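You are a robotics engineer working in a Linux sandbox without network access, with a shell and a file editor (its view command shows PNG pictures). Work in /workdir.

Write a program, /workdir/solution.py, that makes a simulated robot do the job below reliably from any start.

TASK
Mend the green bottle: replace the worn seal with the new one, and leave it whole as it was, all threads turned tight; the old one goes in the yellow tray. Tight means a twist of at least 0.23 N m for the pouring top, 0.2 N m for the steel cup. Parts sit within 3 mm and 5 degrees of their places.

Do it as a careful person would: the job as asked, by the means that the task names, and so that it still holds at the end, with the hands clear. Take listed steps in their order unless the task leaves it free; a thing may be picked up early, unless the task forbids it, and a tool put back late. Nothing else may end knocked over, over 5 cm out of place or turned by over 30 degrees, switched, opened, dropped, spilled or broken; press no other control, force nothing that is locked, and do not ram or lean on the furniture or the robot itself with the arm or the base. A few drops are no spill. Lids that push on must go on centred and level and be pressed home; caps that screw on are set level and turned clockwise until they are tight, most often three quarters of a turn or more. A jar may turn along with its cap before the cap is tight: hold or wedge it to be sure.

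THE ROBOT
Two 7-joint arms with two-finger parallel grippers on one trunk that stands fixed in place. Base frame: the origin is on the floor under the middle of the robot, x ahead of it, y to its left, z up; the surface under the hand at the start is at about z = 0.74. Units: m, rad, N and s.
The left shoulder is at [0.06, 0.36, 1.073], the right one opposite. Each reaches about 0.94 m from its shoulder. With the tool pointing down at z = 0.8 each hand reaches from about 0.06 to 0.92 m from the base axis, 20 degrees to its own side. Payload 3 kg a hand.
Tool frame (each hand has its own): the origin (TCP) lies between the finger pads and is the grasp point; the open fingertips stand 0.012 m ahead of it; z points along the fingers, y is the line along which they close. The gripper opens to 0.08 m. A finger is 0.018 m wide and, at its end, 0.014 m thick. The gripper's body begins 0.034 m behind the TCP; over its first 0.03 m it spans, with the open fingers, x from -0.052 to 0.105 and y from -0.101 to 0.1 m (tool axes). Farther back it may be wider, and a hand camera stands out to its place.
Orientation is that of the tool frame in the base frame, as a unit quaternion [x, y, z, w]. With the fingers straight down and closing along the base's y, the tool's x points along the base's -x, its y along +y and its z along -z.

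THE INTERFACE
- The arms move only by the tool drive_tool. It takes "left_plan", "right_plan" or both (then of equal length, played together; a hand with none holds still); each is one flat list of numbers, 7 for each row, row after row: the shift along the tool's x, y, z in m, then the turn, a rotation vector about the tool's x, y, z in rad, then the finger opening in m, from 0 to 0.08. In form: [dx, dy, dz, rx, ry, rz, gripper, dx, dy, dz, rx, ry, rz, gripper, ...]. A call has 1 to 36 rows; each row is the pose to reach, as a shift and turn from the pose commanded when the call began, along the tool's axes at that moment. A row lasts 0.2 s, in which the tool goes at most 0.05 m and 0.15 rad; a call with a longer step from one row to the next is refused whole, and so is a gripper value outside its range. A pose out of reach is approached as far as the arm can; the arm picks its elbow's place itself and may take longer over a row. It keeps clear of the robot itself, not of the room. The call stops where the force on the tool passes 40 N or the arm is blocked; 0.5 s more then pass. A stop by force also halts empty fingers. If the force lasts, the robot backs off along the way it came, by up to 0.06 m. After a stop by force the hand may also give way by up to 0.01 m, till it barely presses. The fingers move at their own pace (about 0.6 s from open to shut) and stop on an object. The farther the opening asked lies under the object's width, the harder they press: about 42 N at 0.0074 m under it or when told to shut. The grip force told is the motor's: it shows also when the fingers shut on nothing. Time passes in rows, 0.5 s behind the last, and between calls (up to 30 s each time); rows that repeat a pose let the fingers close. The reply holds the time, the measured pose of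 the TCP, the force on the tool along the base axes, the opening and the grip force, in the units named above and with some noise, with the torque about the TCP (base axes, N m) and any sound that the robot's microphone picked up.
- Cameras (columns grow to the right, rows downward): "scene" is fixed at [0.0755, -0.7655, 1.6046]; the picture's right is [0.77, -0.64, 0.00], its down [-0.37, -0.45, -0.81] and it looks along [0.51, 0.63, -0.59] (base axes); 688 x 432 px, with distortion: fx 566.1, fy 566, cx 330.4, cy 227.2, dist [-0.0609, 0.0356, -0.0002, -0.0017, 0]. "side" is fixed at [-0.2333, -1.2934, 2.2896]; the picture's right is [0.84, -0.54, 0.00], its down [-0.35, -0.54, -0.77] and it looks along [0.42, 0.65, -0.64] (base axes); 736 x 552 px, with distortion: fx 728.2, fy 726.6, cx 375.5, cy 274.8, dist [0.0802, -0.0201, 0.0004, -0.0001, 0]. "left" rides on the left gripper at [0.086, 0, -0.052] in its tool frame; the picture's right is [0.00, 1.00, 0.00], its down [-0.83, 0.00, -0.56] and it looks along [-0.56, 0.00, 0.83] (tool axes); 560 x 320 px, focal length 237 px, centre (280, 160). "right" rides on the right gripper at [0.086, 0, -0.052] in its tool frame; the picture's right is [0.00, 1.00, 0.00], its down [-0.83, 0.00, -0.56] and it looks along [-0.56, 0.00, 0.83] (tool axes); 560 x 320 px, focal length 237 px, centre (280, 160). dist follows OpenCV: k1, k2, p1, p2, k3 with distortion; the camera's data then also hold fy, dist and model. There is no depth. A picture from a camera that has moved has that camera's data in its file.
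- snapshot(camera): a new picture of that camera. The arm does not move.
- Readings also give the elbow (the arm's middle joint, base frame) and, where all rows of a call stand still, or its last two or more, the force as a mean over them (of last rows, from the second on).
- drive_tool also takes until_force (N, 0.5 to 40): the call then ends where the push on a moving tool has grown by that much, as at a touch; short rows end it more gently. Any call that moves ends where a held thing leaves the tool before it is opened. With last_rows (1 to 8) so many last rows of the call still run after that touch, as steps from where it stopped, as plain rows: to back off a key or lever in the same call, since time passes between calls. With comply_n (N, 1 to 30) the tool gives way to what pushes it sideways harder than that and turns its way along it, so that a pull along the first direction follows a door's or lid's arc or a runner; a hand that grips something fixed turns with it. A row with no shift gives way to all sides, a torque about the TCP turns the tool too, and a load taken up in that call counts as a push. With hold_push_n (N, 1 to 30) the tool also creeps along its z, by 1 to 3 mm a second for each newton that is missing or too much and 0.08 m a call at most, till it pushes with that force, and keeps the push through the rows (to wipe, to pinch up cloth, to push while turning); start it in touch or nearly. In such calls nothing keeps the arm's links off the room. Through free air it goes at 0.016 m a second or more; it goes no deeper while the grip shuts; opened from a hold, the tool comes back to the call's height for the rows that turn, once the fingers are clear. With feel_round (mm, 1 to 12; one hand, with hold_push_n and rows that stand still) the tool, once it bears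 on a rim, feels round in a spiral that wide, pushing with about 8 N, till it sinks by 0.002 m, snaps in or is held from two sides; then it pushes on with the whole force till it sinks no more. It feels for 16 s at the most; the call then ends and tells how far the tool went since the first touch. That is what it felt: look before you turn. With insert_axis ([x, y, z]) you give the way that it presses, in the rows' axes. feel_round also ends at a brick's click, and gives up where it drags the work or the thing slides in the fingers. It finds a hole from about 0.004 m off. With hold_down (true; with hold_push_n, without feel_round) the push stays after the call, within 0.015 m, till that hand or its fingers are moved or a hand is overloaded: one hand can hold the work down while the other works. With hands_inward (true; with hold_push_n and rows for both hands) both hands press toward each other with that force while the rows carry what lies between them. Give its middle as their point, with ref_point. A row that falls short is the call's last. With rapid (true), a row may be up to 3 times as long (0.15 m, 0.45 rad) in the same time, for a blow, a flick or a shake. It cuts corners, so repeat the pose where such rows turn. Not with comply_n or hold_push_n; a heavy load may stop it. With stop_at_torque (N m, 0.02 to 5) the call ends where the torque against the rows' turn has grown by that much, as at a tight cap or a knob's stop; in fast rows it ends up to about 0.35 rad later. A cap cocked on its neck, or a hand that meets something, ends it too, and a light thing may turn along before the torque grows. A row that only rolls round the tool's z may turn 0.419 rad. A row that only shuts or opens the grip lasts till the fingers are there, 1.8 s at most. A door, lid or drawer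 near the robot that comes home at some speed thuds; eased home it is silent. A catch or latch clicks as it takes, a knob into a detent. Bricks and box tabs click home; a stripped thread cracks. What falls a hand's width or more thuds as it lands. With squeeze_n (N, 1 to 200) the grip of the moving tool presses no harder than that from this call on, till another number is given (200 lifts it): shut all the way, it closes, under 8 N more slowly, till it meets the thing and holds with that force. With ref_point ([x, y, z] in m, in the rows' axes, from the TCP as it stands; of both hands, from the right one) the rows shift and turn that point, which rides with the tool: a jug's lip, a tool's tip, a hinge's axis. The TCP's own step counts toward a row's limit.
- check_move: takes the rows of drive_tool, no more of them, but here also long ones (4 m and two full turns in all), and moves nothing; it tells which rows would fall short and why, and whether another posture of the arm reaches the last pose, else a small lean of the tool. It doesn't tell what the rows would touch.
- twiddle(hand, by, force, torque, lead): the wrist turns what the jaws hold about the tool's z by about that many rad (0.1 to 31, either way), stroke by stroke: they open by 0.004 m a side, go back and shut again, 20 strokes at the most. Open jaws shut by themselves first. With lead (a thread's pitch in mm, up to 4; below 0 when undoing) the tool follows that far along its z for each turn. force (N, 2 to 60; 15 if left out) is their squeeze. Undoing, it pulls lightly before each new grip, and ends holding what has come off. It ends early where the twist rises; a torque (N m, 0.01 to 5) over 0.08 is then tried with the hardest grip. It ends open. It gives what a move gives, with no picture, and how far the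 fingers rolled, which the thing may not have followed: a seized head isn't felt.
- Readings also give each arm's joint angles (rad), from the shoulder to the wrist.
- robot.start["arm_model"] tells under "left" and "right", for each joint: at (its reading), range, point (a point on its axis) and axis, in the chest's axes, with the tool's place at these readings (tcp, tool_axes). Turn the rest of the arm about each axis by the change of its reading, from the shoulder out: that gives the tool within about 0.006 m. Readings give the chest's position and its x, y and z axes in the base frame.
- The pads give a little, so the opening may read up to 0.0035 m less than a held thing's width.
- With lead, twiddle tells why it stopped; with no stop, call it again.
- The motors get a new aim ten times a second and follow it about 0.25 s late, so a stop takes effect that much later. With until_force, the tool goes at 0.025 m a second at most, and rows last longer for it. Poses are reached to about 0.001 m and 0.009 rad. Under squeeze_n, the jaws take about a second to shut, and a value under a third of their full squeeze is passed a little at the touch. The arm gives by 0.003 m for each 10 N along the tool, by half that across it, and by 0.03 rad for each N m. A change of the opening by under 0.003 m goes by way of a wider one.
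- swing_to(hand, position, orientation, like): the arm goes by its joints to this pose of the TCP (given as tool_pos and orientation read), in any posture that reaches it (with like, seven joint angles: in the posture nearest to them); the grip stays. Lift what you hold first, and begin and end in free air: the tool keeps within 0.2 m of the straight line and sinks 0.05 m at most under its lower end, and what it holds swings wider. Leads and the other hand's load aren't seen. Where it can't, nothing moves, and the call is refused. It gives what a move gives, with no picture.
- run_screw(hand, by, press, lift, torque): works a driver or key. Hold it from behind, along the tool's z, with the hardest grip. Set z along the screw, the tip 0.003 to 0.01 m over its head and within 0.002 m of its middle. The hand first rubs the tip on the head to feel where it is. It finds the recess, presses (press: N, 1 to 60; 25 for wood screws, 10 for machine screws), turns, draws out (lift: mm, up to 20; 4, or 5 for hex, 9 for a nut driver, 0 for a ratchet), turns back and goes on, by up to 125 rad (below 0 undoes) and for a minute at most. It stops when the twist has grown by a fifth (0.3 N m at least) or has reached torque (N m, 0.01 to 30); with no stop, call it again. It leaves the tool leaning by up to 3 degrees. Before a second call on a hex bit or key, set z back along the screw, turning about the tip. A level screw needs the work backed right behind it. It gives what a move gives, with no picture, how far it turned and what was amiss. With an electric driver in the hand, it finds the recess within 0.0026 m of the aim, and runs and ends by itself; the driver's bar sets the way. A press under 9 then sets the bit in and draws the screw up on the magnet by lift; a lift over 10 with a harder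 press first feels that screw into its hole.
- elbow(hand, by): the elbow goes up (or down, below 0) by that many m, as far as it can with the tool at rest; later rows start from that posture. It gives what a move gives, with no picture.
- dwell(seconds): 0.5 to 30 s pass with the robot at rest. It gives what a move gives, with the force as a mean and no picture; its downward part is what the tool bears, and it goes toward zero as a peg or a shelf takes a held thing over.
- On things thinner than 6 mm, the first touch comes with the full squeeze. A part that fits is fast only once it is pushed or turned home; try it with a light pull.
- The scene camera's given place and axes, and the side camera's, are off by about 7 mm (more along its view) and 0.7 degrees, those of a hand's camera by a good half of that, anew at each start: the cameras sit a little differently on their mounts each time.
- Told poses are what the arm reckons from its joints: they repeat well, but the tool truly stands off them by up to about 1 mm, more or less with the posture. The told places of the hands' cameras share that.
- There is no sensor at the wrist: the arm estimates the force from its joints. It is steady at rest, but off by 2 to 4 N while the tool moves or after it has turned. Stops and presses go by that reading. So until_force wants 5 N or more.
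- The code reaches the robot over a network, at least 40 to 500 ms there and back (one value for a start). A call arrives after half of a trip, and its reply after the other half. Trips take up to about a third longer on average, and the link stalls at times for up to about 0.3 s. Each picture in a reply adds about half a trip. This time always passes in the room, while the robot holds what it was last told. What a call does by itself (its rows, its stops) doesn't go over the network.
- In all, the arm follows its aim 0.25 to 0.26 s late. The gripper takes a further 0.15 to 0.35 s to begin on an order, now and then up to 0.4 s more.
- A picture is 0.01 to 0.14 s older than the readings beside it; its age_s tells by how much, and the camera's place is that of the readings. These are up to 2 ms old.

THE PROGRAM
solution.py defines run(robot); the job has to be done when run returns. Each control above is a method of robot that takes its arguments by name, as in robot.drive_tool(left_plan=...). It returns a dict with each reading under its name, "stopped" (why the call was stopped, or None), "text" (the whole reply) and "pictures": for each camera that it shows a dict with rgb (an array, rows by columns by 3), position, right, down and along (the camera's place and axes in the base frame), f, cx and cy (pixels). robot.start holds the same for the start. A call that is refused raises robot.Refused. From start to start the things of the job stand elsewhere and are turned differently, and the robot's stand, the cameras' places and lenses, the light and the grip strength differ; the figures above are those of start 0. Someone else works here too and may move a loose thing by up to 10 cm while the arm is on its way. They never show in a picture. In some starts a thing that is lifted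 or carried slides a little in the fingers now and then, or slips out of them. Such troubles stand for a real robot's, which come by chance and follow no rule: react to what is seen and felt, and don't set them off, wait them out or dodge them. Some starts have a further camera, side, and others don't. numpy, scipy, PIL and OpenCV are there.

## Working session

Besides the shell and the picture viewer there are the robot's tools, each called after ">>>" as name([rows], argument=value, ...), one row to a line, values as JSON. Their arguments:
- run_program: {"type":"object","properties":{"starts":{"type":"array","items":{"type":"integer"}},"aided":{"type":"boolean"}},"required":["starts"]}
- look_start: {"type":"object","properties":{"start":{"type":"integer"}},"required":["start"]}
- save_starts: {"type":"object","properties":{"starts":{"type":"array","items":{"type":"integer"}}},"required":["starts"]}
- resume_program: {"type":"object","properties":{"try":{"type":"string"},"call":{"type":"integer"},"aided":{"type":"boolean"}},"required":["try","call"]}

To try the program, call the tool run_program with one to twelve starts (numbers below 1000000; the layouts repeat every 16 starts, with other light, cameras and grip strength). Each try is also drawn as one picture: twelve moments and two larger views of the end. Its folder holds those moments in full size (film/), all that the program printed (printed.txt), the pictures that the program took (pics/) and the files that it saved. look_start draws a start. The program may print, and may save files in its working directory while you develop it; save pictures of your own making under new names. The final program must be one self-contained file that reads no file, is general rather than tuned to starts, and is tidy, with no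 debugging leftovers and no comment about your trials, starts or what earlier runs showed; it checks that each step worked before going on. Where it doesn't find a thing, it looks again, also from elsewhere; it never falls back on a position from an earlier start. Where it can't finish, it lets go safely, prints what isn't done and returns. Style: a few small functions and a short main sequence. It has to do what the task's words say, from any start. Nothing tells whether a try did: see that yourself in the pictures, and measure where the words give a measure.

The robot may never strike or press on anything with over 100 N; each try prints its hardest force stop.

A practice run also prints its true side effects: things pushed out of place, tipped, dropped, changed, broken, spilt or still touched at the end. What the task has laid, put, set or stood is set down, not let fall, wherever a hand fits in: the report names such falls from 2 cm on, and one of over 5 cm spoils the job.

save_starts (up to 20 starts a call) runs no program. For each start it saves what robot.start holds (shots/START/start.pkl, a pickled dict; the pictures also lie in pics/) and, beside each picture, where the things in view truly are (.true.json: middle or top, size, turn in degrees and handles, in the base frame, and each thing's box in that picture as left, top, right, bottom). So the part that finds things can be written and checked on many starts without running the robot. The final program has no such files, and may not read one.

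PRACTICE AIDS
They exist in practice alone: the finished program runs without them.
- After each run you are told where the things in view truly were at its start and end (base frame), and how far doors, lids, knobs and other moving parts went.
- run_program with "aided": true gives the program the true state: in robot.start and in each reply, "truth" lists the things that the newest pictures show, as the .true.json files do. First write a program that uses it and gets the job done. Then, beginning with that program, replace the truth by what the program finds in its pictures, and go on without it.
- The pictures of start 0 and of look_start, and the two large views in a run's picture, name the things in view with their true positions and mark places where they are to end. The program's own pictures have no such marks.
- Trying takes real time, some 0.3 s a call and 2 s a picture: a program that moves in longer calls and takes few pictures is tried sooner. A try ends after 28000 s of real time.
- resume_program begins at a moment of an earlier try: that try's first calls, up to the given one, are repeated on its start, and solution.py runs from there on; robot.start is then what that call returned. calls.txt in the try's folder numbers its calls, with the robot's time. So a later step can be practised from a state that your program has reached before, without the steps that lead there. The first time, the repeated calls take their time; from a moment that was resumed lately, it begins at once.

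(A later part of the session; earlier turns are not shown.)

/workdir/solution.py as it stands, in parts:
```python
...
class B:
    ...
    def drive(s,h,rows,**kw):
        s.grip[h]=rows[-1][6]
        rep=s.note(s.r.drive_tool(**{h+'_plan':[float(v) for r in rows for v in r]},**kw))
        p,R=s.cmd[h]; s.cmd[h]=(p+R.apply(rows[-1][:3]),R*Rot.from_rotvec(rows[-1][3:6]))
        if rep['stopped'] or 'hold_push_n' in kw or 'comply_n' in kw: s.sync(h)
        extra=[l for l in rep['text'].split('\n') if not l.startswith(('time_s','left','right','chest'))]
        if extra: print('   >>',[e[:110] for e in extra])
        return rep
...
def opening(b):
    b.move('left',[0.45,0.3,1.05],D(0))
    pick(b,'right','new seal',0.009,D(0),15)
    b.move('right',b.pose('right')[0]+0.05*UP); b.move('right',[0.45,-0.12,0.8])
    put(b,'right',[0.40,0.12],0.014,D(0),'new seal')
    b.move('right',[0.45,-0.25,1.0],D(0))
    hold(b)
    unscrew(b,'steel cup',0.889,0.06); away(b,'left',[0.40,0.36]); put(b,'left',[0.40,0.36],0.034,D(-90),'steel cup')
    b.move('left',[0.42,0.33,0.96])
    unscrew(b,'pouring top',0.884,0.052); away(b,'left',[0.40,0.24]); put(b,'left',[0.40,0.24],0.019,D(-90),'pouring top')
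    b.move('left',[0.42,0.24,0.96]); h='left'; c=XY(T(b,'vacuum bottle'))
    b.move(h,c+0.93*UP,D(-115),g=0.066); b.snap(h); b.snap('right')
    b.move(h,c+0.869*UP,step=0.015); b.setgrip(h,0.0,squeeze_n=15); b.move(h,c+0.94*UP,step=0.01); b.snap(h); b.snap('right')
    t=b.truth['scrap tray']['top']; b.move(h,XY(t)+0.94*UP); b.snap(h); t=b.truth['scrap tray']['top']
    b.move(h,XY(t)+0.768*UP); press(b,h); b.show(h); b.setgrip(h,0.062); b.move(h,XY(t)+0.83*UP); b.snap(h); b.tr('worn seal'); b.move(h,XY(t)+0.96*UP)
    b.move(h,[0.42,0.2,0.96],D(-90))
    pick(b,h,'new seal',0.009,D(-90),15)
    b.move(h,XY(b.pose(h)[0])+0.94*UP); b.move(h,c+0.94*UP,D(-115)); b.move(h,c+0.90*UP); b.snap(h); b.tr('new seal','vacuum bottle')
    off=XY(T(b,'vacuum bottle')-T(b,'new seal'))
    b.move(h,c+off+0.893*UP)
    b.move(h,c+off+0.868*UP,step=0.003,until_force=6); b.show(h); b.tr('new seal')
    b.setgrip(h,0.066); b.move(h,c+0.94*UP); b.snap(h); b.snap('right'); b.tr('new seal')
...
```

>>> run_program(starts=[1,4], aided=true)

```text
start 1: the program ran to its end; ended at 104 s after 30 calls; force stops 0; side effects: tea flask is still touched; picture: runs/011_start1/film.png
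truly, at the start (base frame, m): vacuum bottle middle [0.563, -0.157, 0.808], turned -46.0 degrees; new seal middle [0.75, -0.247, 0.745], turned -149.0 degrees; steel cup middle [0.563, -0.157, 0.881], turned -46.0 degrees; scrap tray top [0.644, -0.007, 0.744], turned -146.0 degrees; yellow tray middle [0.644, -0.007, 0.751], turned -146.0 degrees; seal card middle [0.635, -0.3, 0.743], turned -83.0 degrees; red baby t-shirt middle [0.723, 0.367, 0.76], its own corners (two of the hem, then the upper outer ends) [[0.679, 0.388, 0.741], [0.711, 0.384, 0.742], [0.661, 0.397, 0.743], [0.754, 0.313, 0.741]], the middle of its top edge [0.731, 0.436, 0.742], 28% lying open; yellow baby t-shirt middle [0.723, -0.58, 0.763], its own corners (two of the hem, then the upper outer ends) [[0.779, -0.628, 0.775], [0.627, -0.63, 0.742], [0.709, -0.484, 0.741], [0.798, -0.611, 0.767]], the middle of its top edge [0.789, -0.625, 0.742], 25% lying open; leaflet middle [0.915, -0.12, 0.873], turned -90.0 degrees
truly, at the end (base frame, m): vacuum bottle middle [0.564, -0.157, 0.81], turned -52.0 degrees; new seal middle [0.75, -0.247, 0.745], turned -149.0 degrees; steel cup middle [0.563, -0.157, 0.885], turned -9.0 degrees; scrap tray top [0.644, -0.007, 0.744], turned -146.0 degrees; seal card middle [0.635, -0.3, 0.743], turned -83.0 degrees; yellow tray middle [0.644, -0.007, 0.751], turned -146.0 degrees; leaflet middle [0.915, -0.12, 0.873], turned -90.0 degrees
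teel cup [0.564, -0.157, 0.881] -46.0 0
steel cup 0 Tz -0.28 -0.26 Fz 1.9 yaw -44.0 -45.0 z 0.881 err -0.014
steel cup 1 Tz -0.22 -0.3 Fz 2.1 yaw -42.0 -45.0 z 0.881 err -0.009
steel cup 2 Tz -0.3 -0.18 Fz 0.7 yaw -39.0 -45.0 z 0.881 err -0.015
 left t 22.6 p [0.5636, -0.1565, 0.8895] F [1.3, -1.8, 1.1] T [0.26, 0.19, 0.02] w 0.0596 27.7 
       steel cup [0.564, -0.157, 0.881] -16.0 0
   >> ['stopped in row 7 (left hand): the torque grew by the amount asked; the commanded pose is now the measured one']
 left t 25.4 p [0.5637, -0.1566, 0.8893] F [-0.2, -0.2, 0.4] T [-0.01, -0.05, -0.11] w 0.0596 28.3 STOP
       steel cup [0.564, -0.157, 0.881] -32.0 0
[0.773, 0.635, 0.0, 0.0]
steel cup 0 Tz 0.17 -0.63 Fz -0.1 yaw -34.0 -46.0 z 0.881 err 0.01
steel cup 1 Tz 0.31 -0.71 Fz 1.0 yaw -36.0 -46.0 z 0.881 err 0.014
steel cup 2 Tz 0.14 -0.82 Fz -0.3 yaw -38.0 -46.0 z 0.881 err 0.014
steel cup 3 Tz 0.2 -0.85 Fz -0.3 yaw -40.0 -47.0 z 0.881 err 0.017
steel cup 4 Tz 0.35 -0.84 Fz 0.7 yaw -42.0 -47.0 z 0.881 err 0.013
steel cup 5 Tz 0.2 -0.86 Fz 0.2 yaw -44.0 -47.0 z 0.881 err 0.018
steel cup 6 Tz 0.29 -0.7 Fz 0.6 yaw -47.0 -47.0 z 0.881 err 0.02
steel cup 7 Tz 0.58 -1.13 Fz 1.1 yaw -49.0 -48.0 z 0.881 err 0.024
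steel cup 8 Tz 0.15 -0.65 Fz 0.6 yaw -52.0 -52.0 z 0.881 err 0.009
steel cup 9 Tz 0.5 -0.98 Fz -0.6 yaw -53.0 -53.0 z 0.881 err 0.026
open left t 38.6 p [0.5636, -0.1566, 0.8894] F [0.1, -0.5, -0.3] T [0.04, 0.05, -0.08] w 0.0715 0.0 
       steel cup [0.564, -0.157, 0.881] -52.0 0
time_s: 103.7
left_tool_pos: [0.5632, -0.1568, 0.8953]
left_orientation: [-0.536, 0.844, -0.003, 0.001]
left_ft_force: [-4.3, 2.6, 0.1]
left_mean force: [-4.68, 2.41, 0.11]
left_wrist_torque: [-0.41, -0.6, 0.02]
left_grip_width: 0.0752
left_grip_force: 0.1
left_joint angles: [0.965, 0.733, -0.215, 1.463, 0.175, 0.958, 1.838]
left_elbow: [0.229, 0.147, 1.2537]
right_tool_pos: [0.5633, -0.1578, 0.7996]
right_orientation: [0.622, 0.395, 0.573, -0.36]
right_ft_force: [-4.9, 3.3, 3.6]
right_mean force: [-4.75, 3.46, 3.45]
right_wrist_torque: [-0.27, 0.04, -0.62]
right_grip_width: 0.0594
right_grip_force: 27.8
right_joint angles: [-0.119, 0.684, 0.178, 2.292, 2.007, 1.309, 0.103]
right_elbow: [0.3229, -0.3769, 1.2659]
chest position: [0.0002, -0.0001, 1.073]
chest axes: [[1.0, 0.0, -0.0001], [0.0, 1.0, 0.0], [0.0001, 0.0, 1.0]]
fingers rolled: -7.034
strokes: 7
39.5
       steel cup [0.563, -0.157, 0.885] -9.0 1
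       vacuum bottle [0.564, -0.157, 0.81] -52.0 1
[64.8363 -0.2811 -0.2288]

start 4: the program ran to its end; ended at 109 s after 30 calls; force stops 0; side effects: tea flask is still touched; picture: runs/011_start4/film.png
truly, at the start (base frame, m): vacuum bottle middle [0.565, -0.084, 0.808], turned -72.0 degrees; new seal middle [0.684, -0.124, 0.745], turned -178.0 degrees; steel cup middle [0.565, -0.084, 0.881], turned -72.0 degrees; scrap tray top [0.698, -0.013, 0.744], turned -176.0 degrees; yellow tray middle [0.698, -0.013, 0.751], turned -176.0 degrees; red baby t-shirt middle [0.723, 0.417, 0.76], its own corners (two of the hem, then the upper outer ends) [[0.679, 0.438, 0.741], [0.711, 0.435, 0.742], [0.661, 0.448, 0.743], [0.754, 0.363, 0.741]], the middle of its top edge [0.73, 0.486, 0.742], 28% lying open; seal card middle [0.692, -0.229, 0.743], turned -93.0 degrees; leaflet middle [0.907, -0.104, 0.873], turned -92.0 degrees
truly, at the end (base frame, m): vacuum bottle middle [0.564, -0.084, 0.809], turned -74.0 degrees; new seal middle [0.684, -0.124, 0.745], turned -178.0 degrees; steel cup middle [0.564, -0.084, 0.884], turned -122.0 degrees; scrap tray top [0.698, -0.013, 0.744], turned -176.0 degrees; yellow tray middle [0.698, -0.013, 0.751], turned -176.0 degrees; seal card middle [0.692, -0.229, 0.743], turned -93.0 degrees; leaflet middle [0.907, -0.104, 0.873], turned -92.0 degrees
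   steel cup [0.564, -0.083, 0.881] -72.0 0
steel cup 0 Tz 0.0 0.07 Fz 0.0 yaw -70.0 -71.0 z 0.881 err -0.012
steel cup 1 Tz -0.09 0.19 Fz 1.1 yaw -68.0 -71.0 z 0.881 err -0.011
steel cup 2 Tz 0.1 -0.02 Fz 1.4 yaw -66.0 -71.0 z 0.881 err -0.015
 left t 22.4 p [0.5645, -0.0828, 0.8888] F [-3.3, 1.2, -1.5] T [-0.21, -0.18, 0.14] w 0.0598 21.8 
       steel cup [0.564, -0.083, 0.881] -42.0 0
   >> ['stopped in row 3 (left hand): the torque grew by the amount asked; the commanded pose is now the measured one']
 left t 23.7 p [0.5644, -0.0828, 0.8888] F [-1.3, -1.2, 1.2] T [0.2, -0.2, 0.2] w 0.0598 21.5 STOP
       steel cup [0.564, -0.083, 0.881] -48.0 0
[0.714, 0.7, -0.001, -0.001]
steel cup 0 Tz 0.33 -0.39 Fz 2.0 yaw -50.0 -72.0 z 0.881 err 0.009
steel cup 1 Tz 0.23 -0.31 Fz 4.4 yaw -52.0 -72.0 z 0.881 err 0.008
steel cup 2 Tz 0.37 -0.27 Fz 3.3 yaw -54.0 -72.0 z 0.881 err 0.008
steel cup 3 Tz 0.27 -0.22 Fz 2.7 yaw -56.0 -72.0 z 0.881 err 0.013
steel cup 4 Tz 0.31 -0.35 Fz 0.9 yaw -58.0 -72.0 z 0.881 err 0.014
steel cup 5 Tz 0.37 -0.38 Fz 1.5 yaw -61.0 -72.0 z 0.881 err 0.012
steel cup 6 Tz 0.47 -0.47 Fz 0.1 yaw -63.0 -72.0 z 0.881 err 0.012
steel cup 7 Tz 0.47 -0.63 Fz 3.6 yaw -65.0 -72.0 z 0.881 err 0.012
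steel cup 8 Tz 0.49 -0.57 Fz 2.7 yaw -67.0 -72.0 z 0.881 err 0.019
steel cup 9 Tz 0.59 -0.68 Fz 3.9 yaw -70.0 -72.0 z 0.881 err 0.017
open left t 36.5 p [0.5645, -0.0828, 0.8886] F [-2.5, -0.8, 3.6] T [0.38, -0.22, 0.14] w 0.0718 0.1 
       steel cup [0.564, -0.083, 0.881] -69.0 0
time_s: 108.7
left_tool_pos: [0.5639, -0.0835, 0.8784]
left_orientation: [0.412, 0.911, -0.002, 0.005]
left_ft_force: [0.9, -0.4, 0.9]
left_mean force: [0.03, 0.19, 0.34]
left_wrist_torque: [0.15, 0.19, 0.12]
left_grip_width: 0.0801
left_grip_force: 0.0
left_joint angles: [0.586, 0.6, 0.152, 1.733, -0.117, 0.805, -0.056]
left_elbow: [0.2581, 0.2139, 1.2881]
right_tool_pos: [0.5632, -0.0857, 0.7998]
right_orientation: [0.619, 0.396, 0.569, -0.37]
right_ft_force: [-0.8, -0.8, 0.6]
right_mean force: [-1.38, -0.75, -0.17]
right_wrist_torque: [-0.51, -0.21, -0.21]
right_grip_width: 0.0598
right_grip_force: 19.5
right_joint angles: [-0.04, 0.719, 0.26, 2.239, 2.121, 1.239, 0.087]
right_elbow: [0.3291, -0.3491, 1.258]
chest position: [-0.0, 0.0001, 1.0729]
chest axes: [[1.0, 0.0, 0.0], [0.0, 1.0, 0.0], [0.0, 0.0, 1.0]]
fingers rolled: -4.992
strokes: 5
37.3
       steel cup [0.564, -0.084, 0.884] -122.0 0
       vacuum bottle [0.564, -0.084, 0.809] -74.0 0
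[-48.6714  -0.4277  -0.445 ]
```

```bash
cd /workdir; for d in runs/01[12]*; do echo $d $(stat -c %y $d| cut -c12-19) $(tail -1 $d/calls.txt); done;  cat runs/011*/printed.txt | grep -v "^right_\|^left_\|^chest" | cut -c1-330
```

```text
runs/011_start1 07:20:05 30 103.8 s snapshot
runs/011_start4 07:20:09 30 108.8 s snapshot
[-0.2758  0.1396  0.0651  2.6175  1.7442  1.3975  0.3785] 0.0001321483864307061
hold right t 10.8 p [0.5629, -0.1586, 0.7997] F [-5.5, 2.6, 2.8] T [-0.24, -0.14, -0.64] w 0.0595 27.6 
[-0.119, 0.684, 0.175, 2.29, 1.997, 1.309, 0.11]
       vacuum bottle [0.564, -0.157, 0.808] -46.0 0
 left t 15.9 p [0.5636, -0.157, 0.8894] F [1.4, -1.2, 2.3] T [0.27, 0.16, 0.0] w 0.0741 0.0 
 left t 17.6 p [0.5636, -0.1568, 0.8892] F [2.0, -1.3, 1.9] T [0.23, 0.28, -0.03] w 0.0596 28.4 
       steel cup [0.564, -0.157, 0.881] -46.0 0
steel cup 0 Tz -0.28 -0.26 Fz 1.9 yaw -44.0 -45.0 z 0.881 err -0.014
steel cup 1 Tz -0.22 -0.3 Fz 2.1 yaw -42.0 -45.0 z 0.881 err -0.009
steel cup 2 Tz -0.3 -0.18 Fz 0.7 yaw -39.0 -45.0 z 0.881 err -0.015
 left t 22.6 p [0.5636, -0.1565, 0.8895] F [1.3, -1.8, 1.1] T [0.26, 0.19, 0.02] w 0.0596 27.7 
       steel cup [0.564, -0.157, 0.881] -16.0 0
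   >> ['stopped in row 7 (left hand): the torque grew by the amount asked; the commanded pose is now the measured one']
 left t 25.4 p [0.5637, -0.1566, 0.8893] F [-0.2, -0.2, 0.4] T [-0.01, -0.05, -0.11] w 0.0596 28.3 STOP
       steel cup [0.564, -0.157, 0.881] -32.0 0
[0.773, 0.635, 0.0, 0.0]
steel cup 0 Tz 0.17 -0.63 Fz -0.1 yaw -34.0 -46.0 z 0.881 err 0.01
steel cup 1 Tz 0.31 -0.71 Fz 1.0 yaw -36.0 -46.0 z 0.881 err 0.014
steel cup 2 Tz 0.14 -0.82 Fz -0.3 yaw -38.0 -46.0 z 0.881 err 0.014
steel cup 3 Tz 0.2 -0.85 Fz -0.3 yaw -40.0 -47.0 z 0.881 err 0.017
steel cup 4 Tz 0.35 -0.84 Fz 0.7 yaw -42.0 -47.0 z 0.881 err 0.013
steel cup 5 Tz 0.2 -0.86 Fz 0.2 yaw -44.0 -47.0 z 0.881 err 0.018
steel cup 6 Tz 0.29 -0.7 Fz 0.6 yaw -47.0 -47.0 z 0.881 err 0.02
steel cup 7 Tz 0.58 -1.13 Fz 1.1 yaw -49.0 -48.0 z 0.881 err 0.024
steel cup 8 Tz 0.15 -0.65 Fz 0.6 yaw -52.0 -52.0 z 0.881 err 0.009
steel cup 9 Tz 0.5 -0.98 Fz -0.6 yaw -53.0 -53.0 z 0.881 err 0.026
open left t 38.6 p [0.5636, -0.1566, 0.8894] F [0.1, -0.5, -0.3] T [0.04, 0.05, -0.08] w 0.0715 0.0 
       steel cup [0.564, -0.157, 0.881] -52.0 0
time_s: 103.7
fingers rolled: -7.034
strokes: 7
39.5
       steel cup [0.563, -0.157, 0.885] -9.0 1
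       vacuum bottle [0.564, -0.157, 0.81] -52.0 1
[64.8363 -0.2811 -0.2288]
[-0.1735  0.1314  0.172   2.6284  1.9388  1.3117  0.3494] 1.3379182509296999e-05
hold right t 10.8 p [0.5633, -0.0853, 0.7998] F [-2.1, -0.9, 1.5] T [-0.39, -0.27, -0.11] w 0.0595 21.9 
[-0.035, 0.714, 0.262, 2.243, 2.135, 1.23, 0.082]
       vacuum bottle [0.564, -0.083, 0.808] -72.0 0
 left t 15.8 p [0.5644, -0.0833, 0.889] F [-3.0, -0.2, -0.5] T [0.09, -0.11, 0.3] w 0.0741 0.1 
 left t 17.5 p [0.5643, -0.0828, 0.8886] F [-3.8, 0.9, 0.1] T [-0.11, -0.05, 0.37] w 0.0598 22.0 
       steel cup [0.564, -0.083, 0.881] -72.0 0
steel cup 0 Tz 0.0 0.07 Fz 0.0 yaw -70.0 -71.0 z 0.881 err -0.012
steel cup 1 Tz -0.09 0.19 Fz 1.1 yaw -68.0 -71.0 z 0.881 err -0.011
steel cup 2 Tz 0.1 -0.02 Fz 1.4 yaw -66.0 -71.0 z 0.881 err -0.015
 left t 22.4 p [0.5645, -0.0828, 0.8888] F [-3.3, 1.2, -1.5] T [-0.21, -0.18, 0.14] w 0.0598 21.8 
       steel cup [0.564, -0.083, 0.881] -42.0 0
   >> ['stopped in row 3 (left hand): the torque grew by the amount asked; the commanded pose is now the measured one']
 left t 23.7 p [0.5644, -0.0828, 0.8888] F [-1.3, -1.2, 1.2] T [0.2, -0.2, 0.2] w 0.0598 21.5 STOP
       steel cup [0.564, -0.083, 0.881] -48.0 0
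[0.714, 0.7, -0.001, -0.001]
steel cup 0 Tz 0.33 -0.39 Fz 2.0 yaw -50.0 -72.0 z 0.881 err 0.009
steel cup 1 Tz 0.23 -0.31 Fz 4.4 yaw -52.0 -72.0 z 0.881 err 0.008
steel cup 2 Tz 0.37 -0.27 Fz 3.3 yaw -54.0 -72.0 z 0.881 err 0.008
steel cup 3 Tz 0.27 -0.22 Fz 2.7 yaw -56.0 -72.0 z 0.881 err 0.013
steel cup 4 Tz 0.31 -0.35 Fz 0.9 yaw -58.0 -72.0 z 0.881 err 0.014
steel cup 5 Tz 0.37 -0.38 Fz 1.5 yaw -61.0 -72.0 z 0.881 err 0.012
steel cup 6 Tz 0.47 -0.47 Fz 0.1 yaw -63.0 -72.0 z 0.881 err 0.012
steel cup 7 Tz 0.47 -0.63 Fz 3.6 yaw -65.0 -72.0 z 0.881 err 0.012
steel cup 8 Tz 0.49 -0.57 Fz 2.7 yaw -67.0 -72.0 z 0.881 err 0.019
steel cup 9 Tz 0.59 -0.68 Fz 3.9 yaw -70.0 -72.0 z 0.881 err 0.017
open left t 36.5 p [0.5645, -0.0828, 0.8886] F [-2.5, -0.8, 3.6] T [0.38, -0.22, 0.14] w 0.0718 0.1 
       steel cup [0.564, -0.083, 0.881] -69.0 0
time_s: 108.7
fingers rolled: -4.992
strokes: 5
37.3
       steel cup [0.564, -0.084, 0.884] -122.0 0
       vacuum bottle [0.564, -0.084, 0.809] -74.0 0
[-48.6714  -0.4277  -0.445 ]
```

```bash
cd /workdir; python3 - <<'E'
from PIL import Image
import json,glob,pickle,numpy as np
from scipy.spatial.transform import Rotation as Rot
np.set_printoptions(precision=4,suppress=True)
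fs=['runs/010_start5/pics/156_left.png','runs/007_start0/pics/216_right.png']
M=Image.new('RGB',(1440,900))
for i,f in enumerate(fs):
    M.paste(Image.open(f).crop((100,210,460,320)).resize((1440,440),Image.BICUBIC),(0,450*i))
M.save('/tmp/m.png')
for s in range(0,16,3):
    d=pickle.load(open(f'shots/{s}/start.pkl','rb'))
    for h in('left','right'):
        c=d['pictures'][h]; R=Rot.from_quat(d[h+'_orientation']).inv()
        print(s,h,R.apply(np.array(c['position'])-d[h+'_tool_pos']),R.apply(c['along']),R.apply(c['right']),c['f'],c['cx'],c['cy'],c['rgb'].shape,[k for k in c if k not in('rgb','position','right','down','along','f','cx','cy')])
    print({k:(d['pictures'][k]['rgb'].shape,d['pictures'][k]['f'],d['pictures'][k].get('model')) for k in('scene','side')})
E
```

```text
Traceback (most recent call last):
  File "<stdin>", line 8, in <module>
FileNotFoundError: [Errno 2] No such file or directory: 'runs/007_start0/pics/216_right.png'
```

View /tmp/m.png

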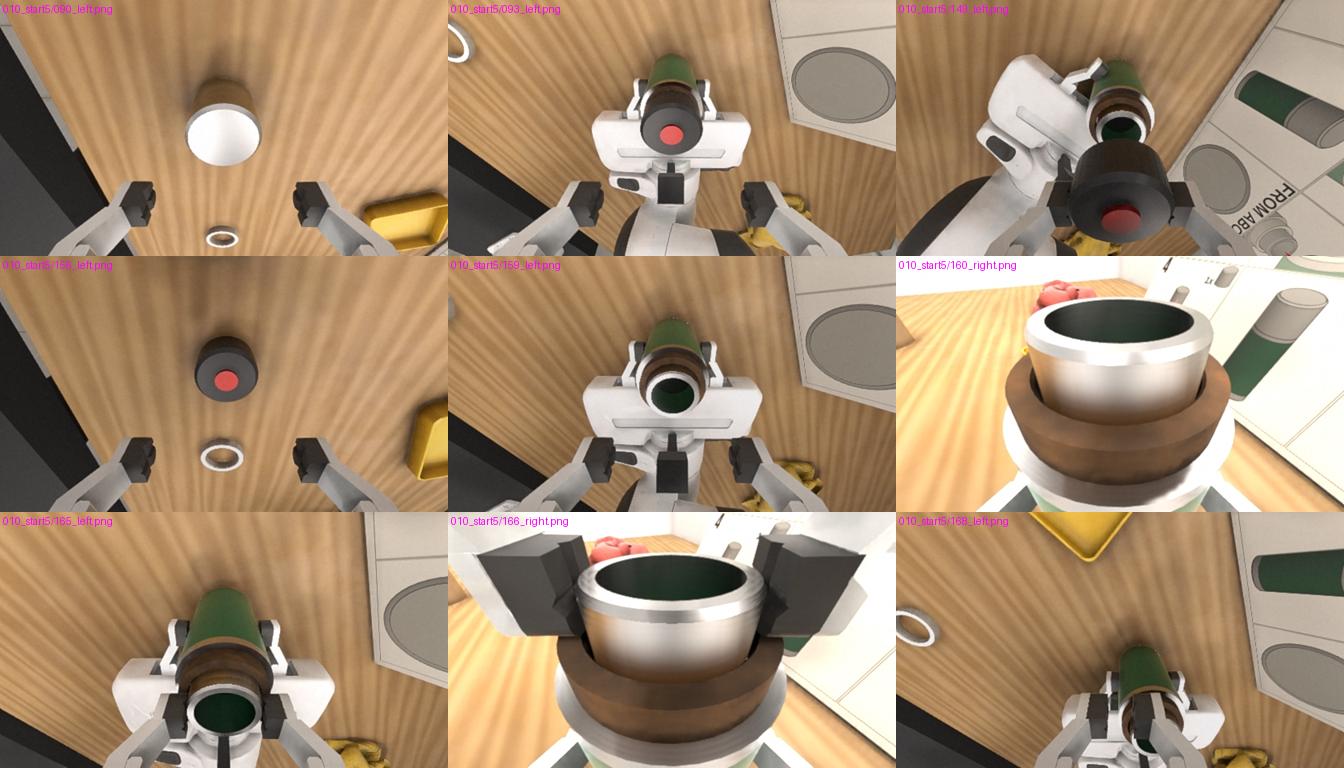

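```bash
cd /workdir; python3 - <<'E'
from PIL import Image
import json,glob,pickle,numpy as np
from scipy.spatial.transform import Rotation as Rot
np.set_printoptions(precision=4,suppress=True)
fs=['runs/010_start5/pics/156_left.png','runs/007_start0/pics/197_right.png']
M=Image.new('RGB',(1080,660))
for i,f in enumerate(fs):
    M.paste(Image.open(f).crop((100,210,460,320)).resize((1080,330),Image.BICUBIC),(0,330*i))
M.save('/tmp/m2.png')
for s in range(0,16,5):
    d=pickle.load(open(f'shots/{s}/start.pkl','rb'))
    for h in('left','right'):
        c=d['pictures'][h]; R=Rot.from_quat(d[h+'_orientation']).inv()
        print(s,h,R.apply(np.array(c['position'])-d[h+'_tool_pos']),R.apply(c['along']),R.apply(c['right']),c['f'],c['cx'],c['cy'],c['rgb'].shape,[k for k in c if k not in('rgb','position','right','down','along','f','cx','cy')])
    print({k:(d['pictures'][k]['rgb'].shape,d['pictures'][k]['f'],d['pictures'][k].get('model')) for k in('scene','side')})
E
```

```text
0 left [ 0.0864 -0.0002 -0.0524] [-0.5646  0.0003  0.8254] [ 0.0003  1.     -0.0002] 236.7 280.0 160.0 (320, 560, 3) ['age_s']
0 right [ 0.0868  0.0016 -0.0512] [-0.564   0.      0.8257] [-0.0002  1.     -0.0001] 236.7 280.0 160.0 (320, 560, 3) ['age_s']
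{'scene': ((432, 688, 3), 566.1, 'radial'), 'side': ((552, 736, 3), 728.2, 'radial')}
5 left [ 0.087  -0.0003 -0.0521] [-0.5613 -0.0011  0.8277] [-0.0006  1.      0.0009] 236.7 280.0 160.0 (320, 560, 3) ['age_s']
5 right [ 0.0874  0.0014 -0.0512] [-0.562  -0.001   0.8272] [-0.0009  1.      0.0007] 236.7 280.0 160.0 (320, 560, 3) ['age_s']
{'scene': ((432, 688, 3), 501.8, 'radial'), 'side': ((552, 736, 3), 691.8, 'radial')}
10 left [ 0.0862  0.0003 -0.052 ] [-0.5625  0.0008  0.8268] [0.0014 1.     0.    ] 236.7 280.0 160.0 (320, 560, 3) ['age_s']
10 right [ 0.0856  0.0007 -0.0512] [-0.5621  0.0004  0.8271] [ 0.0006  1.     -0.0001] 236.7 280.0 160.0 (320, 560, 3) ['age_s']
{'scene': ((432, 688, 3), 566.1, 'radial'), 'side': ((552, 736, 3), 728.2, 'radial')}
15 left [ 0.0861  0.0003 -0.052 ] [-0.5621  0.0017  0.8271] [ 0.0011  1.     -0.0013] 236.7 280.0 160.0 (320, 560, 3) ['age_s']
15 right [ 0.0848  0.0001 -0.0514] [-0.5622  0.0012  0.827 ] [-0.      1.     -0.0014] 236.7 280.0 160.0 (320, 560, 3) ['age_s']
{'scene': ((432, 688, 3), 566.1, 'radial'), 'side': ((552, 736, 3), 642.8, 'radial')}
```

View /tmp/m2.png

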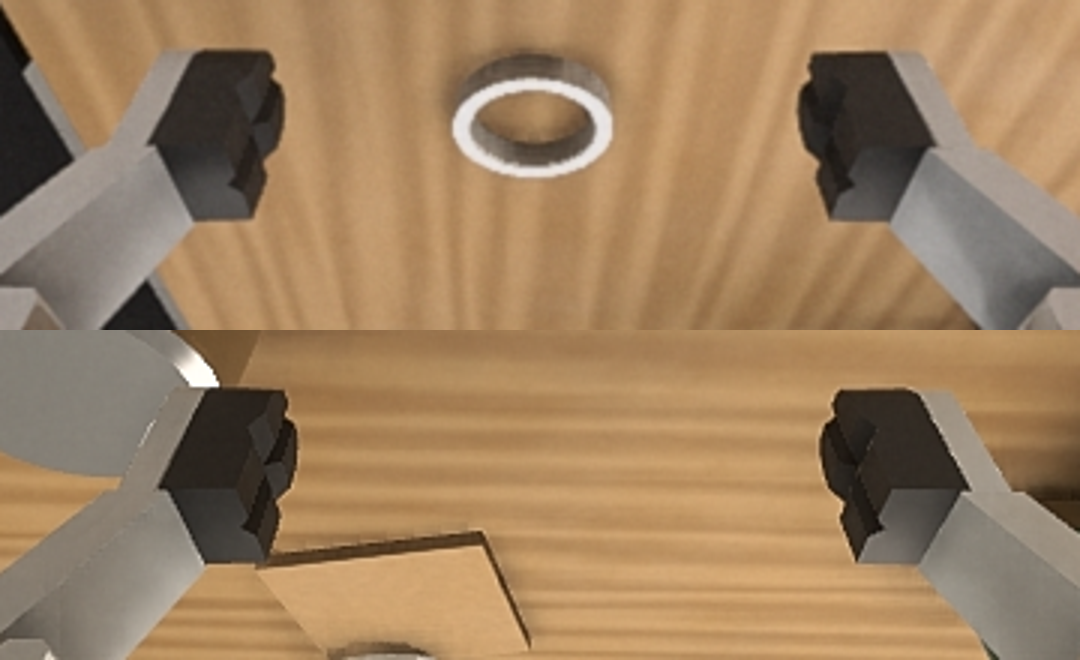

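```bash
cd /workdir/dev; cat > v1.py <<'E'
import math, json
import numpy as np
from scipy.spatial.transform import Rotation as Rot
np.set_printoptions(precision=4, suppress=True, linewidth=160)
UP=np.array([0,0,1.]); TABLE=0.74; rad=math.radians
SHOULDER={'left':np.array([0.06,0.36,1.073]),'right':np.array([0.06,-0.36,1.073])}
def at(p,z): return np.array([p[0],p[1],z],float)
def heading(a): return np.array([math.cos(a),math.sin(a),0.])
def down(a,lean=0.): return Rot.from_euler('z',a)*Rot.from_euler('y',-lean)*Rot.from_quat([0,1,0,0])
def level(a): return down(a+math.pi,-rad(85))
class Stuck(Exception): pass
TR={}; META=[]; WATCH={}; LAST={}
def T(n): return np.array(TR[n]['centre'])
def note(rep,hand=None):
    for th in rep.get('truth') or []:
        n=th['name']; p=th.get('centre')
        if n in TR and p and n not in WATCH.values() and np.linalg.norm(np.array(p)-TR[n]['centre'])>0.004:
            print('   ** moved',n,TR[n]['centre'],'->',p,'tilt',th.get('tilt'),'t',rep.get('time_s'),'hands',rep.get('left_tool_pos'),rep.get('right_tool_pos'))
        TR[n]=th
    if 'left_tool_pos' in rep: LAST.update(rep)
    return rep
def tr(*ns):
    for n in ns:
        t=TR.get(n)
        if t: print('      ',n,t['centre'],t['yaw'],t['tilt'])
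class Hand:
    def __init__(s,robot,name):
        s.robot=robot; s.name=name; s.opening=0.08; s.sync(); s.rel=None
    def read(s,k): return np.array(LAST[s.name+'_'+k])
    def sync(s): s.p=s.read('tool_pos'); s.R=Rot.from_quat(s.read('orientation'))
    def show(s,tag=''):
        print(tag,s.name,'t',LAST['time_s'],'p',s.read('tool_pos'),'F',s.read('ft_force'),'T',s.read('wrist_torque'),'w',s.read('grip_width'),s.read('grip_force'))
    def play(s,poses,**kw):
        for i in range(0,len(poses),36):
            part=poses[i:i+36]; inv=s.R.inv()
            plan=[float(v) for p,R,g in part for v in (*inv.apply(p-s.p),*(inv*R).as_rotvec(),g)]
            rep=note(s.robot.drive_tool(**{s.name+'_plan':plan},**kw))
            s.p,s.R,s.opening=part[-1]
            extra=[l[:100] for l in rep['text'].split('\n') if not l.startswith(('time_s','left','right','chest'))]
            if extra: print('   >>',rep['time_s'],extra)
            n=WATCH.get(s.name)
            if n:
                rel=Rot.from_quat(s.read('orientation')).inv().apply(T(n)-s.read('tool_pos'))
                if s.rel is None or np.linalg.norm(rel-s.rel[0])>0.0016 or abs(TR[n]['tilt']-s.rel[1])>1:
                    print('   ++ in hand',n,rel,'tilt',TR[n]['tilt'],'t',rep['time_s'],'z',s.read('tool_pos')[2],'w',s.read('grip_width')); s.rel=(rel,TR[n]['tilt'])
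            if rep['stopped'] or 'hold_push_n' in kw: s.sync()
            if rep['stopped']: return rep['stopped']
    def line(s,start,p,R,g,step,turn):
        p0,R0=start[:2]; rv=(R0.inv()*R).as_rotvec()
        n=max(1,math.ceil(np.linalg.norm(p-p0)/step),math.ceil(np.linalg.norm(rv)/turn))
        return [(p0+(p-p0)*k/n,R0*Rot.from_rotvec(rv*k/n),g) for k in range(1,n+1)]
    def go(s,*points,R=None,g=None,step=0.045,turn=0.14,rest=0,**kw):
        poses=[(s.p,s.R,0)]; R=s.R if R is None else R; g=s.opening if g is None else g
        for i,p in enumerate(points):
            Ri=s.R if (i==0 and len(points)>2) else R
            poses+=s.line(poses[-1],np.array(p,float),Ri,g,step,turn)
        return s.play(poses[1:]+poses[-1:]*rest,**kw)
    def grip(s,g,**kw):
        s.play([(s.p,s.R,g)],**kw); return float(s.read('grip_width'))
    def look(s,tag):
        rep=s.robot.snapshot(camera=s.name); note(rep)
        META.append(dict(tag=tag,hand=s.name,t=LAST['time_s'],p=list(s.read('tool_pos')),q=list(s.read('orientation')),w=float(s.read('grip_width')),truth={k:{a:v.get(a) for a in('centre','yaw','tilt')} for k,v in TR.items()}))
        json.dump(META,open('meta.json','w'))
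    def watch(s,n): WATCH[s.name]=n; s.rel=None
    def torque(s):
        return note(s.robot.dwell(seconds=0.5))[s.name+'_wrist_torque'][2]
def lean_for(h,p):
    for lean in np.radians(np.arange(0,45,3)):
        d=p-SHOULDER[h.name]
        out=np.hypot(*d[:2])-0.088*math.cos(lean)-0.207*math.sin(lean); up=d[2]+0.207*math.cos(lean)-0.088*math.sin(lean)
        if math.hypot(out,up)<0.706: break
    return lean, math.atan2(d[1],d[0])
PART={'new seal':(0.009,0.052),'worn seal':(0.009,0.052),'pouring top':(0.004,0.052),'steel cup':(0.008,0.06)}
def pick(h,name,yaw,safe,squeeze=200):
    up,w=PART[name]
    for attempt in range(3):
        p=T(name)+up*UP; lean,b=lean_for(h,p); R=down(b,lean) if lean else down(yaw); back=-R.apply([0,0,1])
        h.go(at(h.p,max(h.p[2],safe)),at(p+0.07*back,max(safe,p[2]+0.07)),p+0.07*back,R=R,g=0.08); h.look('hover '+name)
        if np.linalg.norm(T(name)+up*UP-p)>0.01: continue
        p=T(name)+up*UP
        h.go(p+0.025*back,g=w+0.02); h.look('near '+name)
        if np.linalg.norm(T(name)+up*UP-p)>0.005: continue
        if TR[name]['tilt']>60: raise Stuck('tipped '+name)
        h.go(p,step=0.006,until_force=8)
        h.grip(0,squeeze_n=squeeze); h.show('pick '+name); h.watch(name); h.look('gripped '+name)
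        if not h.go(p+0.03*UP,step=0.015): return
        h.watch(None); tr(name)
    raise Stuck('pick '+name)
def put(h,name,xy,R,safe,floor=TABLE,g=0.08):
    z=floor+{'steel cup':0.0255,'pouring top':0.015}.get(name,0.005)+(h.read('tool_pos')[2]-T(name)[2])
    if h.go(at(h.p,max(safe,h.p[2])),at(xy,max(safe,h.p[2])),at(xy,z+0.012),R=R): print('LOST'); h.look('lost'); tr(name); h.watch(None); h.grip(0.08); return False
    h.look('low '+name)
    st=h.go(at(xy,z-0.006),step=0.004,until_force=6); h.show('touch'); tr(name)
    h.watch(None); h.grip(g); h.go(h.p+0.06*UP); h.look('put '+name); tr(name)
    return True
def hold(R_,L_):
    h=R_; robot=h.robot
    note(robot.swing_to(hand='right',position=[0.48,-0.25,0.97],orientation=list(level(rad(65)).as_quat()),like=[-0.25,0.15,0.1,2.6,1.8,1.35,0.38])); h.sync()
    for attempt in range(3):
        c=at(T('vacuum bottle'),0.80); d=c-SHOULDER['right']; az=math.atan2(d[1],d[0])+rad(38); u=heading(az)
        h.go(at(c-0.11*u,0.88),c-0.11*u,R=level(az)); h.look('side far')
        if np.linalg.norm(at(T('vacuum bottle'),0.8)-c)>0.01: h.go(h.p+0.1*UP); continue
        h.go(c-0.06*u); h.look('side near')
        if np.linalg.norm(at(T('vacuum bottle'),0.8)-c)>0.005: h.go(c-0.15*u); continue
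        break
    h.go(c-0.002*u,step=0.012); h.grip(0,squeeze_n=200); h.show('hold'); print(LAST['right_joint angles'],math.degrees(az))
    home=h.p.copy(); d=at(c-SHOULDER['left'],0); far=np.linalg.norm(d)-0.76
    if far>0:
        h.watch('vacuum bottle'); q=home-d/np.linalg.norm(d)*far
        h.go(home+0.002*UP,q+0.002*UP,q,step=0.008); h.show('shifted'); tr('vacuum bottle'); h.watch(None)
    return az,home
SW=rad(55)
def stroke(h,c,z,mid,sense,w,turn=0.39):
    R0,R1=down(mid-sense*SW),down(mid+sense*SW); p0=at(c,z); p1=at(c,z+sense*0.003*SW/math.pi)
    P=[(h.p,h.R,w+0.009)]; P+=h.line(P[-1],p0,R0,w+0.009,0.04,0.39); P+=[(p0,R0,0)]
    return P,h.line((p0,R0),p1,R1,0,0.04,turn),p1[2]
def unscrew(h,name,mid):
    up,w=PART[name]; c=T('vacuum bottle')
    h.go(at(h.p,max(h.p[2],0.95)),at(h.p,0.95),at(c,0.95),R=down(mid),g=0.08); h.look('above '+name); c=T('vacuum bottle'); z=T(name)[2]+up
    h.go(at(c,z+0.03),R=down(mid-SW),turn=0.14); h.go(at(c,z),g=w+0.016,step=0.015); h.look('round '+name)
    for i in range(11):
        a,b,z=stroke(h,c,z,mid,1,w)
        if h.play(a+b+b[-1:],squeeze_n=200): h.show('STROKE STOP')
        tr(name)
        if i>=5:
            f=h.read('ft_force')[2]; h.go(at(c,z+0.006),rest=2); h.show('pull')
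            if h.read('tool_pos')[2]-z>0.004: break
            h.go(at(c,z))
    h.watch(name); h.go(at(c,z+0.012),step=0.006); h.look('free '+name); h.go(at(c,z+0.05),step=0.012); h.look('off '+name); tr('vacuum bottle')
def carry_to_neck(h,name,R,z):
    c=T('vacuum bottle')
    if h.go(at(h.p,z+0.03),at(c,z+0.03),at(c,z),R=R): print('LOST'); h.look('lost'); tr(name); h.watch(None); h.grip(0.08); return None
    h.look('over '+name); c=T('vacuum bottle')
    q=h.p+at(c-T(name),0); h.go(q); tr(name,'vacuum bottle'); return q
def tighten(h,R_,name,mid,q,limit):
    up,w=PART[name]; c=T('vacuum bottle')
    seat=q[2]-(T(name)[2]-(c[2]-0.8085)-{'steel cup':0.887,'pouring top':0.886}[name])
    h.go(at(q,seat-0.004),step=0.004,until_force=6); h.show('seat %.4f'%seat); tr(name); h.watch(None)
    z=seat-0.001; total=0
    for i in range(10):
        a,b,z=stroke(h,q if i==0 else c,z,mid,-1,w,0.39 if 0<i<5 else 0.12)
        if i: h.play(a)
        else: h.go(b[0][0])
        st=h.play(b,stop_at_torque=0.45); yaw=(h.R*down(mid+SW).inv()).as_rotvec()[2]; total-=yaw
        h.show('turned %.0f'%math.degrees(total)); tr(name,'vacuum bottle')
        if st: break
    h.grip(w+0.009); h.go(h.p,R=down(mid+0.6),turn=0.39); h.go(h.p,R=down(mid+0.5)); z0=h.torque(); h.grip(0,squeeze_n=limit); print('zero',z0,h.torque(),LAST['right_wrist_torque'][2],h.read('grip_force'))
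    for i in range(8):
        h.play([(h.p,h.R*Rot.from_rotvec([0,0,0.07]),0)]); a=h.read('wrist_torque')[2]; t=h.torque()
        print('  step',i,a,t,LAST['right_wrist_torque'][2],'err',(Rot.from_quat(h.read('orientation')).inv()*h.R).as_rotvec()[2].round(3),TR[name]['yaw'],TR['vacuum bottle']['yaw'],T(name)[2],T('vacuum bottle')[2])
    h.grip(w+0.016,squeeze_n=200); print('open',h.torque(),LAST['right_wrist_torque'][2]); h.go(at(c,0.95),R=down(mid)); h.look('done '+name); R_.look('done '+name)
def run(robot):
    note(robot.start); L=Hand(robot,'left'); R=Hand(robot,'right')
    try:
        for h,y in((L,0.2),(R,-0.2)):
            h.go([0.50,y,1.08],R=down(0)); h.look('survey')
            h.go([0.48,y,1.08],R=down(0,-0.4)); h.look('survey')
        L.go([0.42,0.4,1.08],R=down(0))
        stage=np.array([0.42,max(0.12,T('vacuum bottle')[1]+0.15)]); spots={'new seal':stage,'pouring top':stage+[0,0.1],'steel cup':stage+[0,0.2]}
        L.go([0.42,0.5,1.08],R=down(0))
        for k in range(3):
            pick(R,'new seal',0,0.95,15); Rr=R.R; d=at(stage,0)-SHOULDER['right']; Rr=Rot.from_euler('z',math.atan2(d[1],d[0])*0)*Rr
            if put(R,'new seal',stage,Rr,0.95): break
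        R.go(at(R.p,0.97),[0.48,-0.25,1.0],R=down(0))
        az,home=hold(R,L); mid=az-math.pi; park=rad(-90)
        for name in('steel cup','pouring top'):
            unscrew(L,name,mid); put(L,name,spots[name],down(park),0.93)
        for k in range(3):
            c=T('vacuum bottle')
            L.go(at(L.p,0.93),at(c,0.93),at(c,0.91),R=down(mid),g=0.066); L.look('above worn'); R.look('above worn'); c=T('worn seal')
            L.go(c+0.009*UP,step=0.012); L.show('at worn'); L.grip(0,squeeze_n=(15,200)[k>0]); L.show('grip worn'); L.watch('worn seal'); R.look('grip worn')
            st=L.go(at(c,0.905),step=0.005,until_force=15); L.show('lift worn'); L.look('lift worn'); R.look('lift worn')
            if not st: break
            L.watch(None); L.grip(0.066); tr('worn seal')
        t=np.array(TR['scrap tray']['top'])
        if not put(L,'worn seal',t,down(park),0.93,floor=0.744,g=0.062): raise Stuck('worn')
        for k in range(3):
            pick(L,'new seal',park,0.94,15); q=carry_to_neck(L,'new seal',down(mid),0.90)
            if q is not None: break
        L.go(at(q,0.867),step=0.004,until_force=6); L.show('seal on'); tr('new seal'); L.watch(None); L.grip(0.064); L.go(at(q,0.92)); L.look('seal on'); R.look('seal on'); tr('new seal')
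        for name,z in(('pouring top',0.905),('steel cup',0.937)):
            for k in range(3):
                pick(L,name,park,0.96); q=carry_to_neck(L,name,down(mid+SW),z)
                if q is not None: break
            tighten(L,R,name,mid,q,200 if name=='steel cup' else 18)
        L.go(at(L.p,1.0),[0.5,0.3,1.05]); R.go(R.p+0.002*UP,home+0.002*UP,home,step=0.008); R.grip(0.08); R.go(home-0.08*heading(az),home-0.08*heading(az)+0.1*UP)
    except Stuck as e:
        print('STUCK',e)
E
python3 - <<'E'
exec(open('/workdir/dev/v1.py').read())
print(level(0.).as_matrix())
E
cp v1.py ../solution.py
```

```text
[[ 0.0872 -0.      0.9962]
 [-0.     -1.     -0.    ]
 [ 0.9962  0.     -0.0872]]
```

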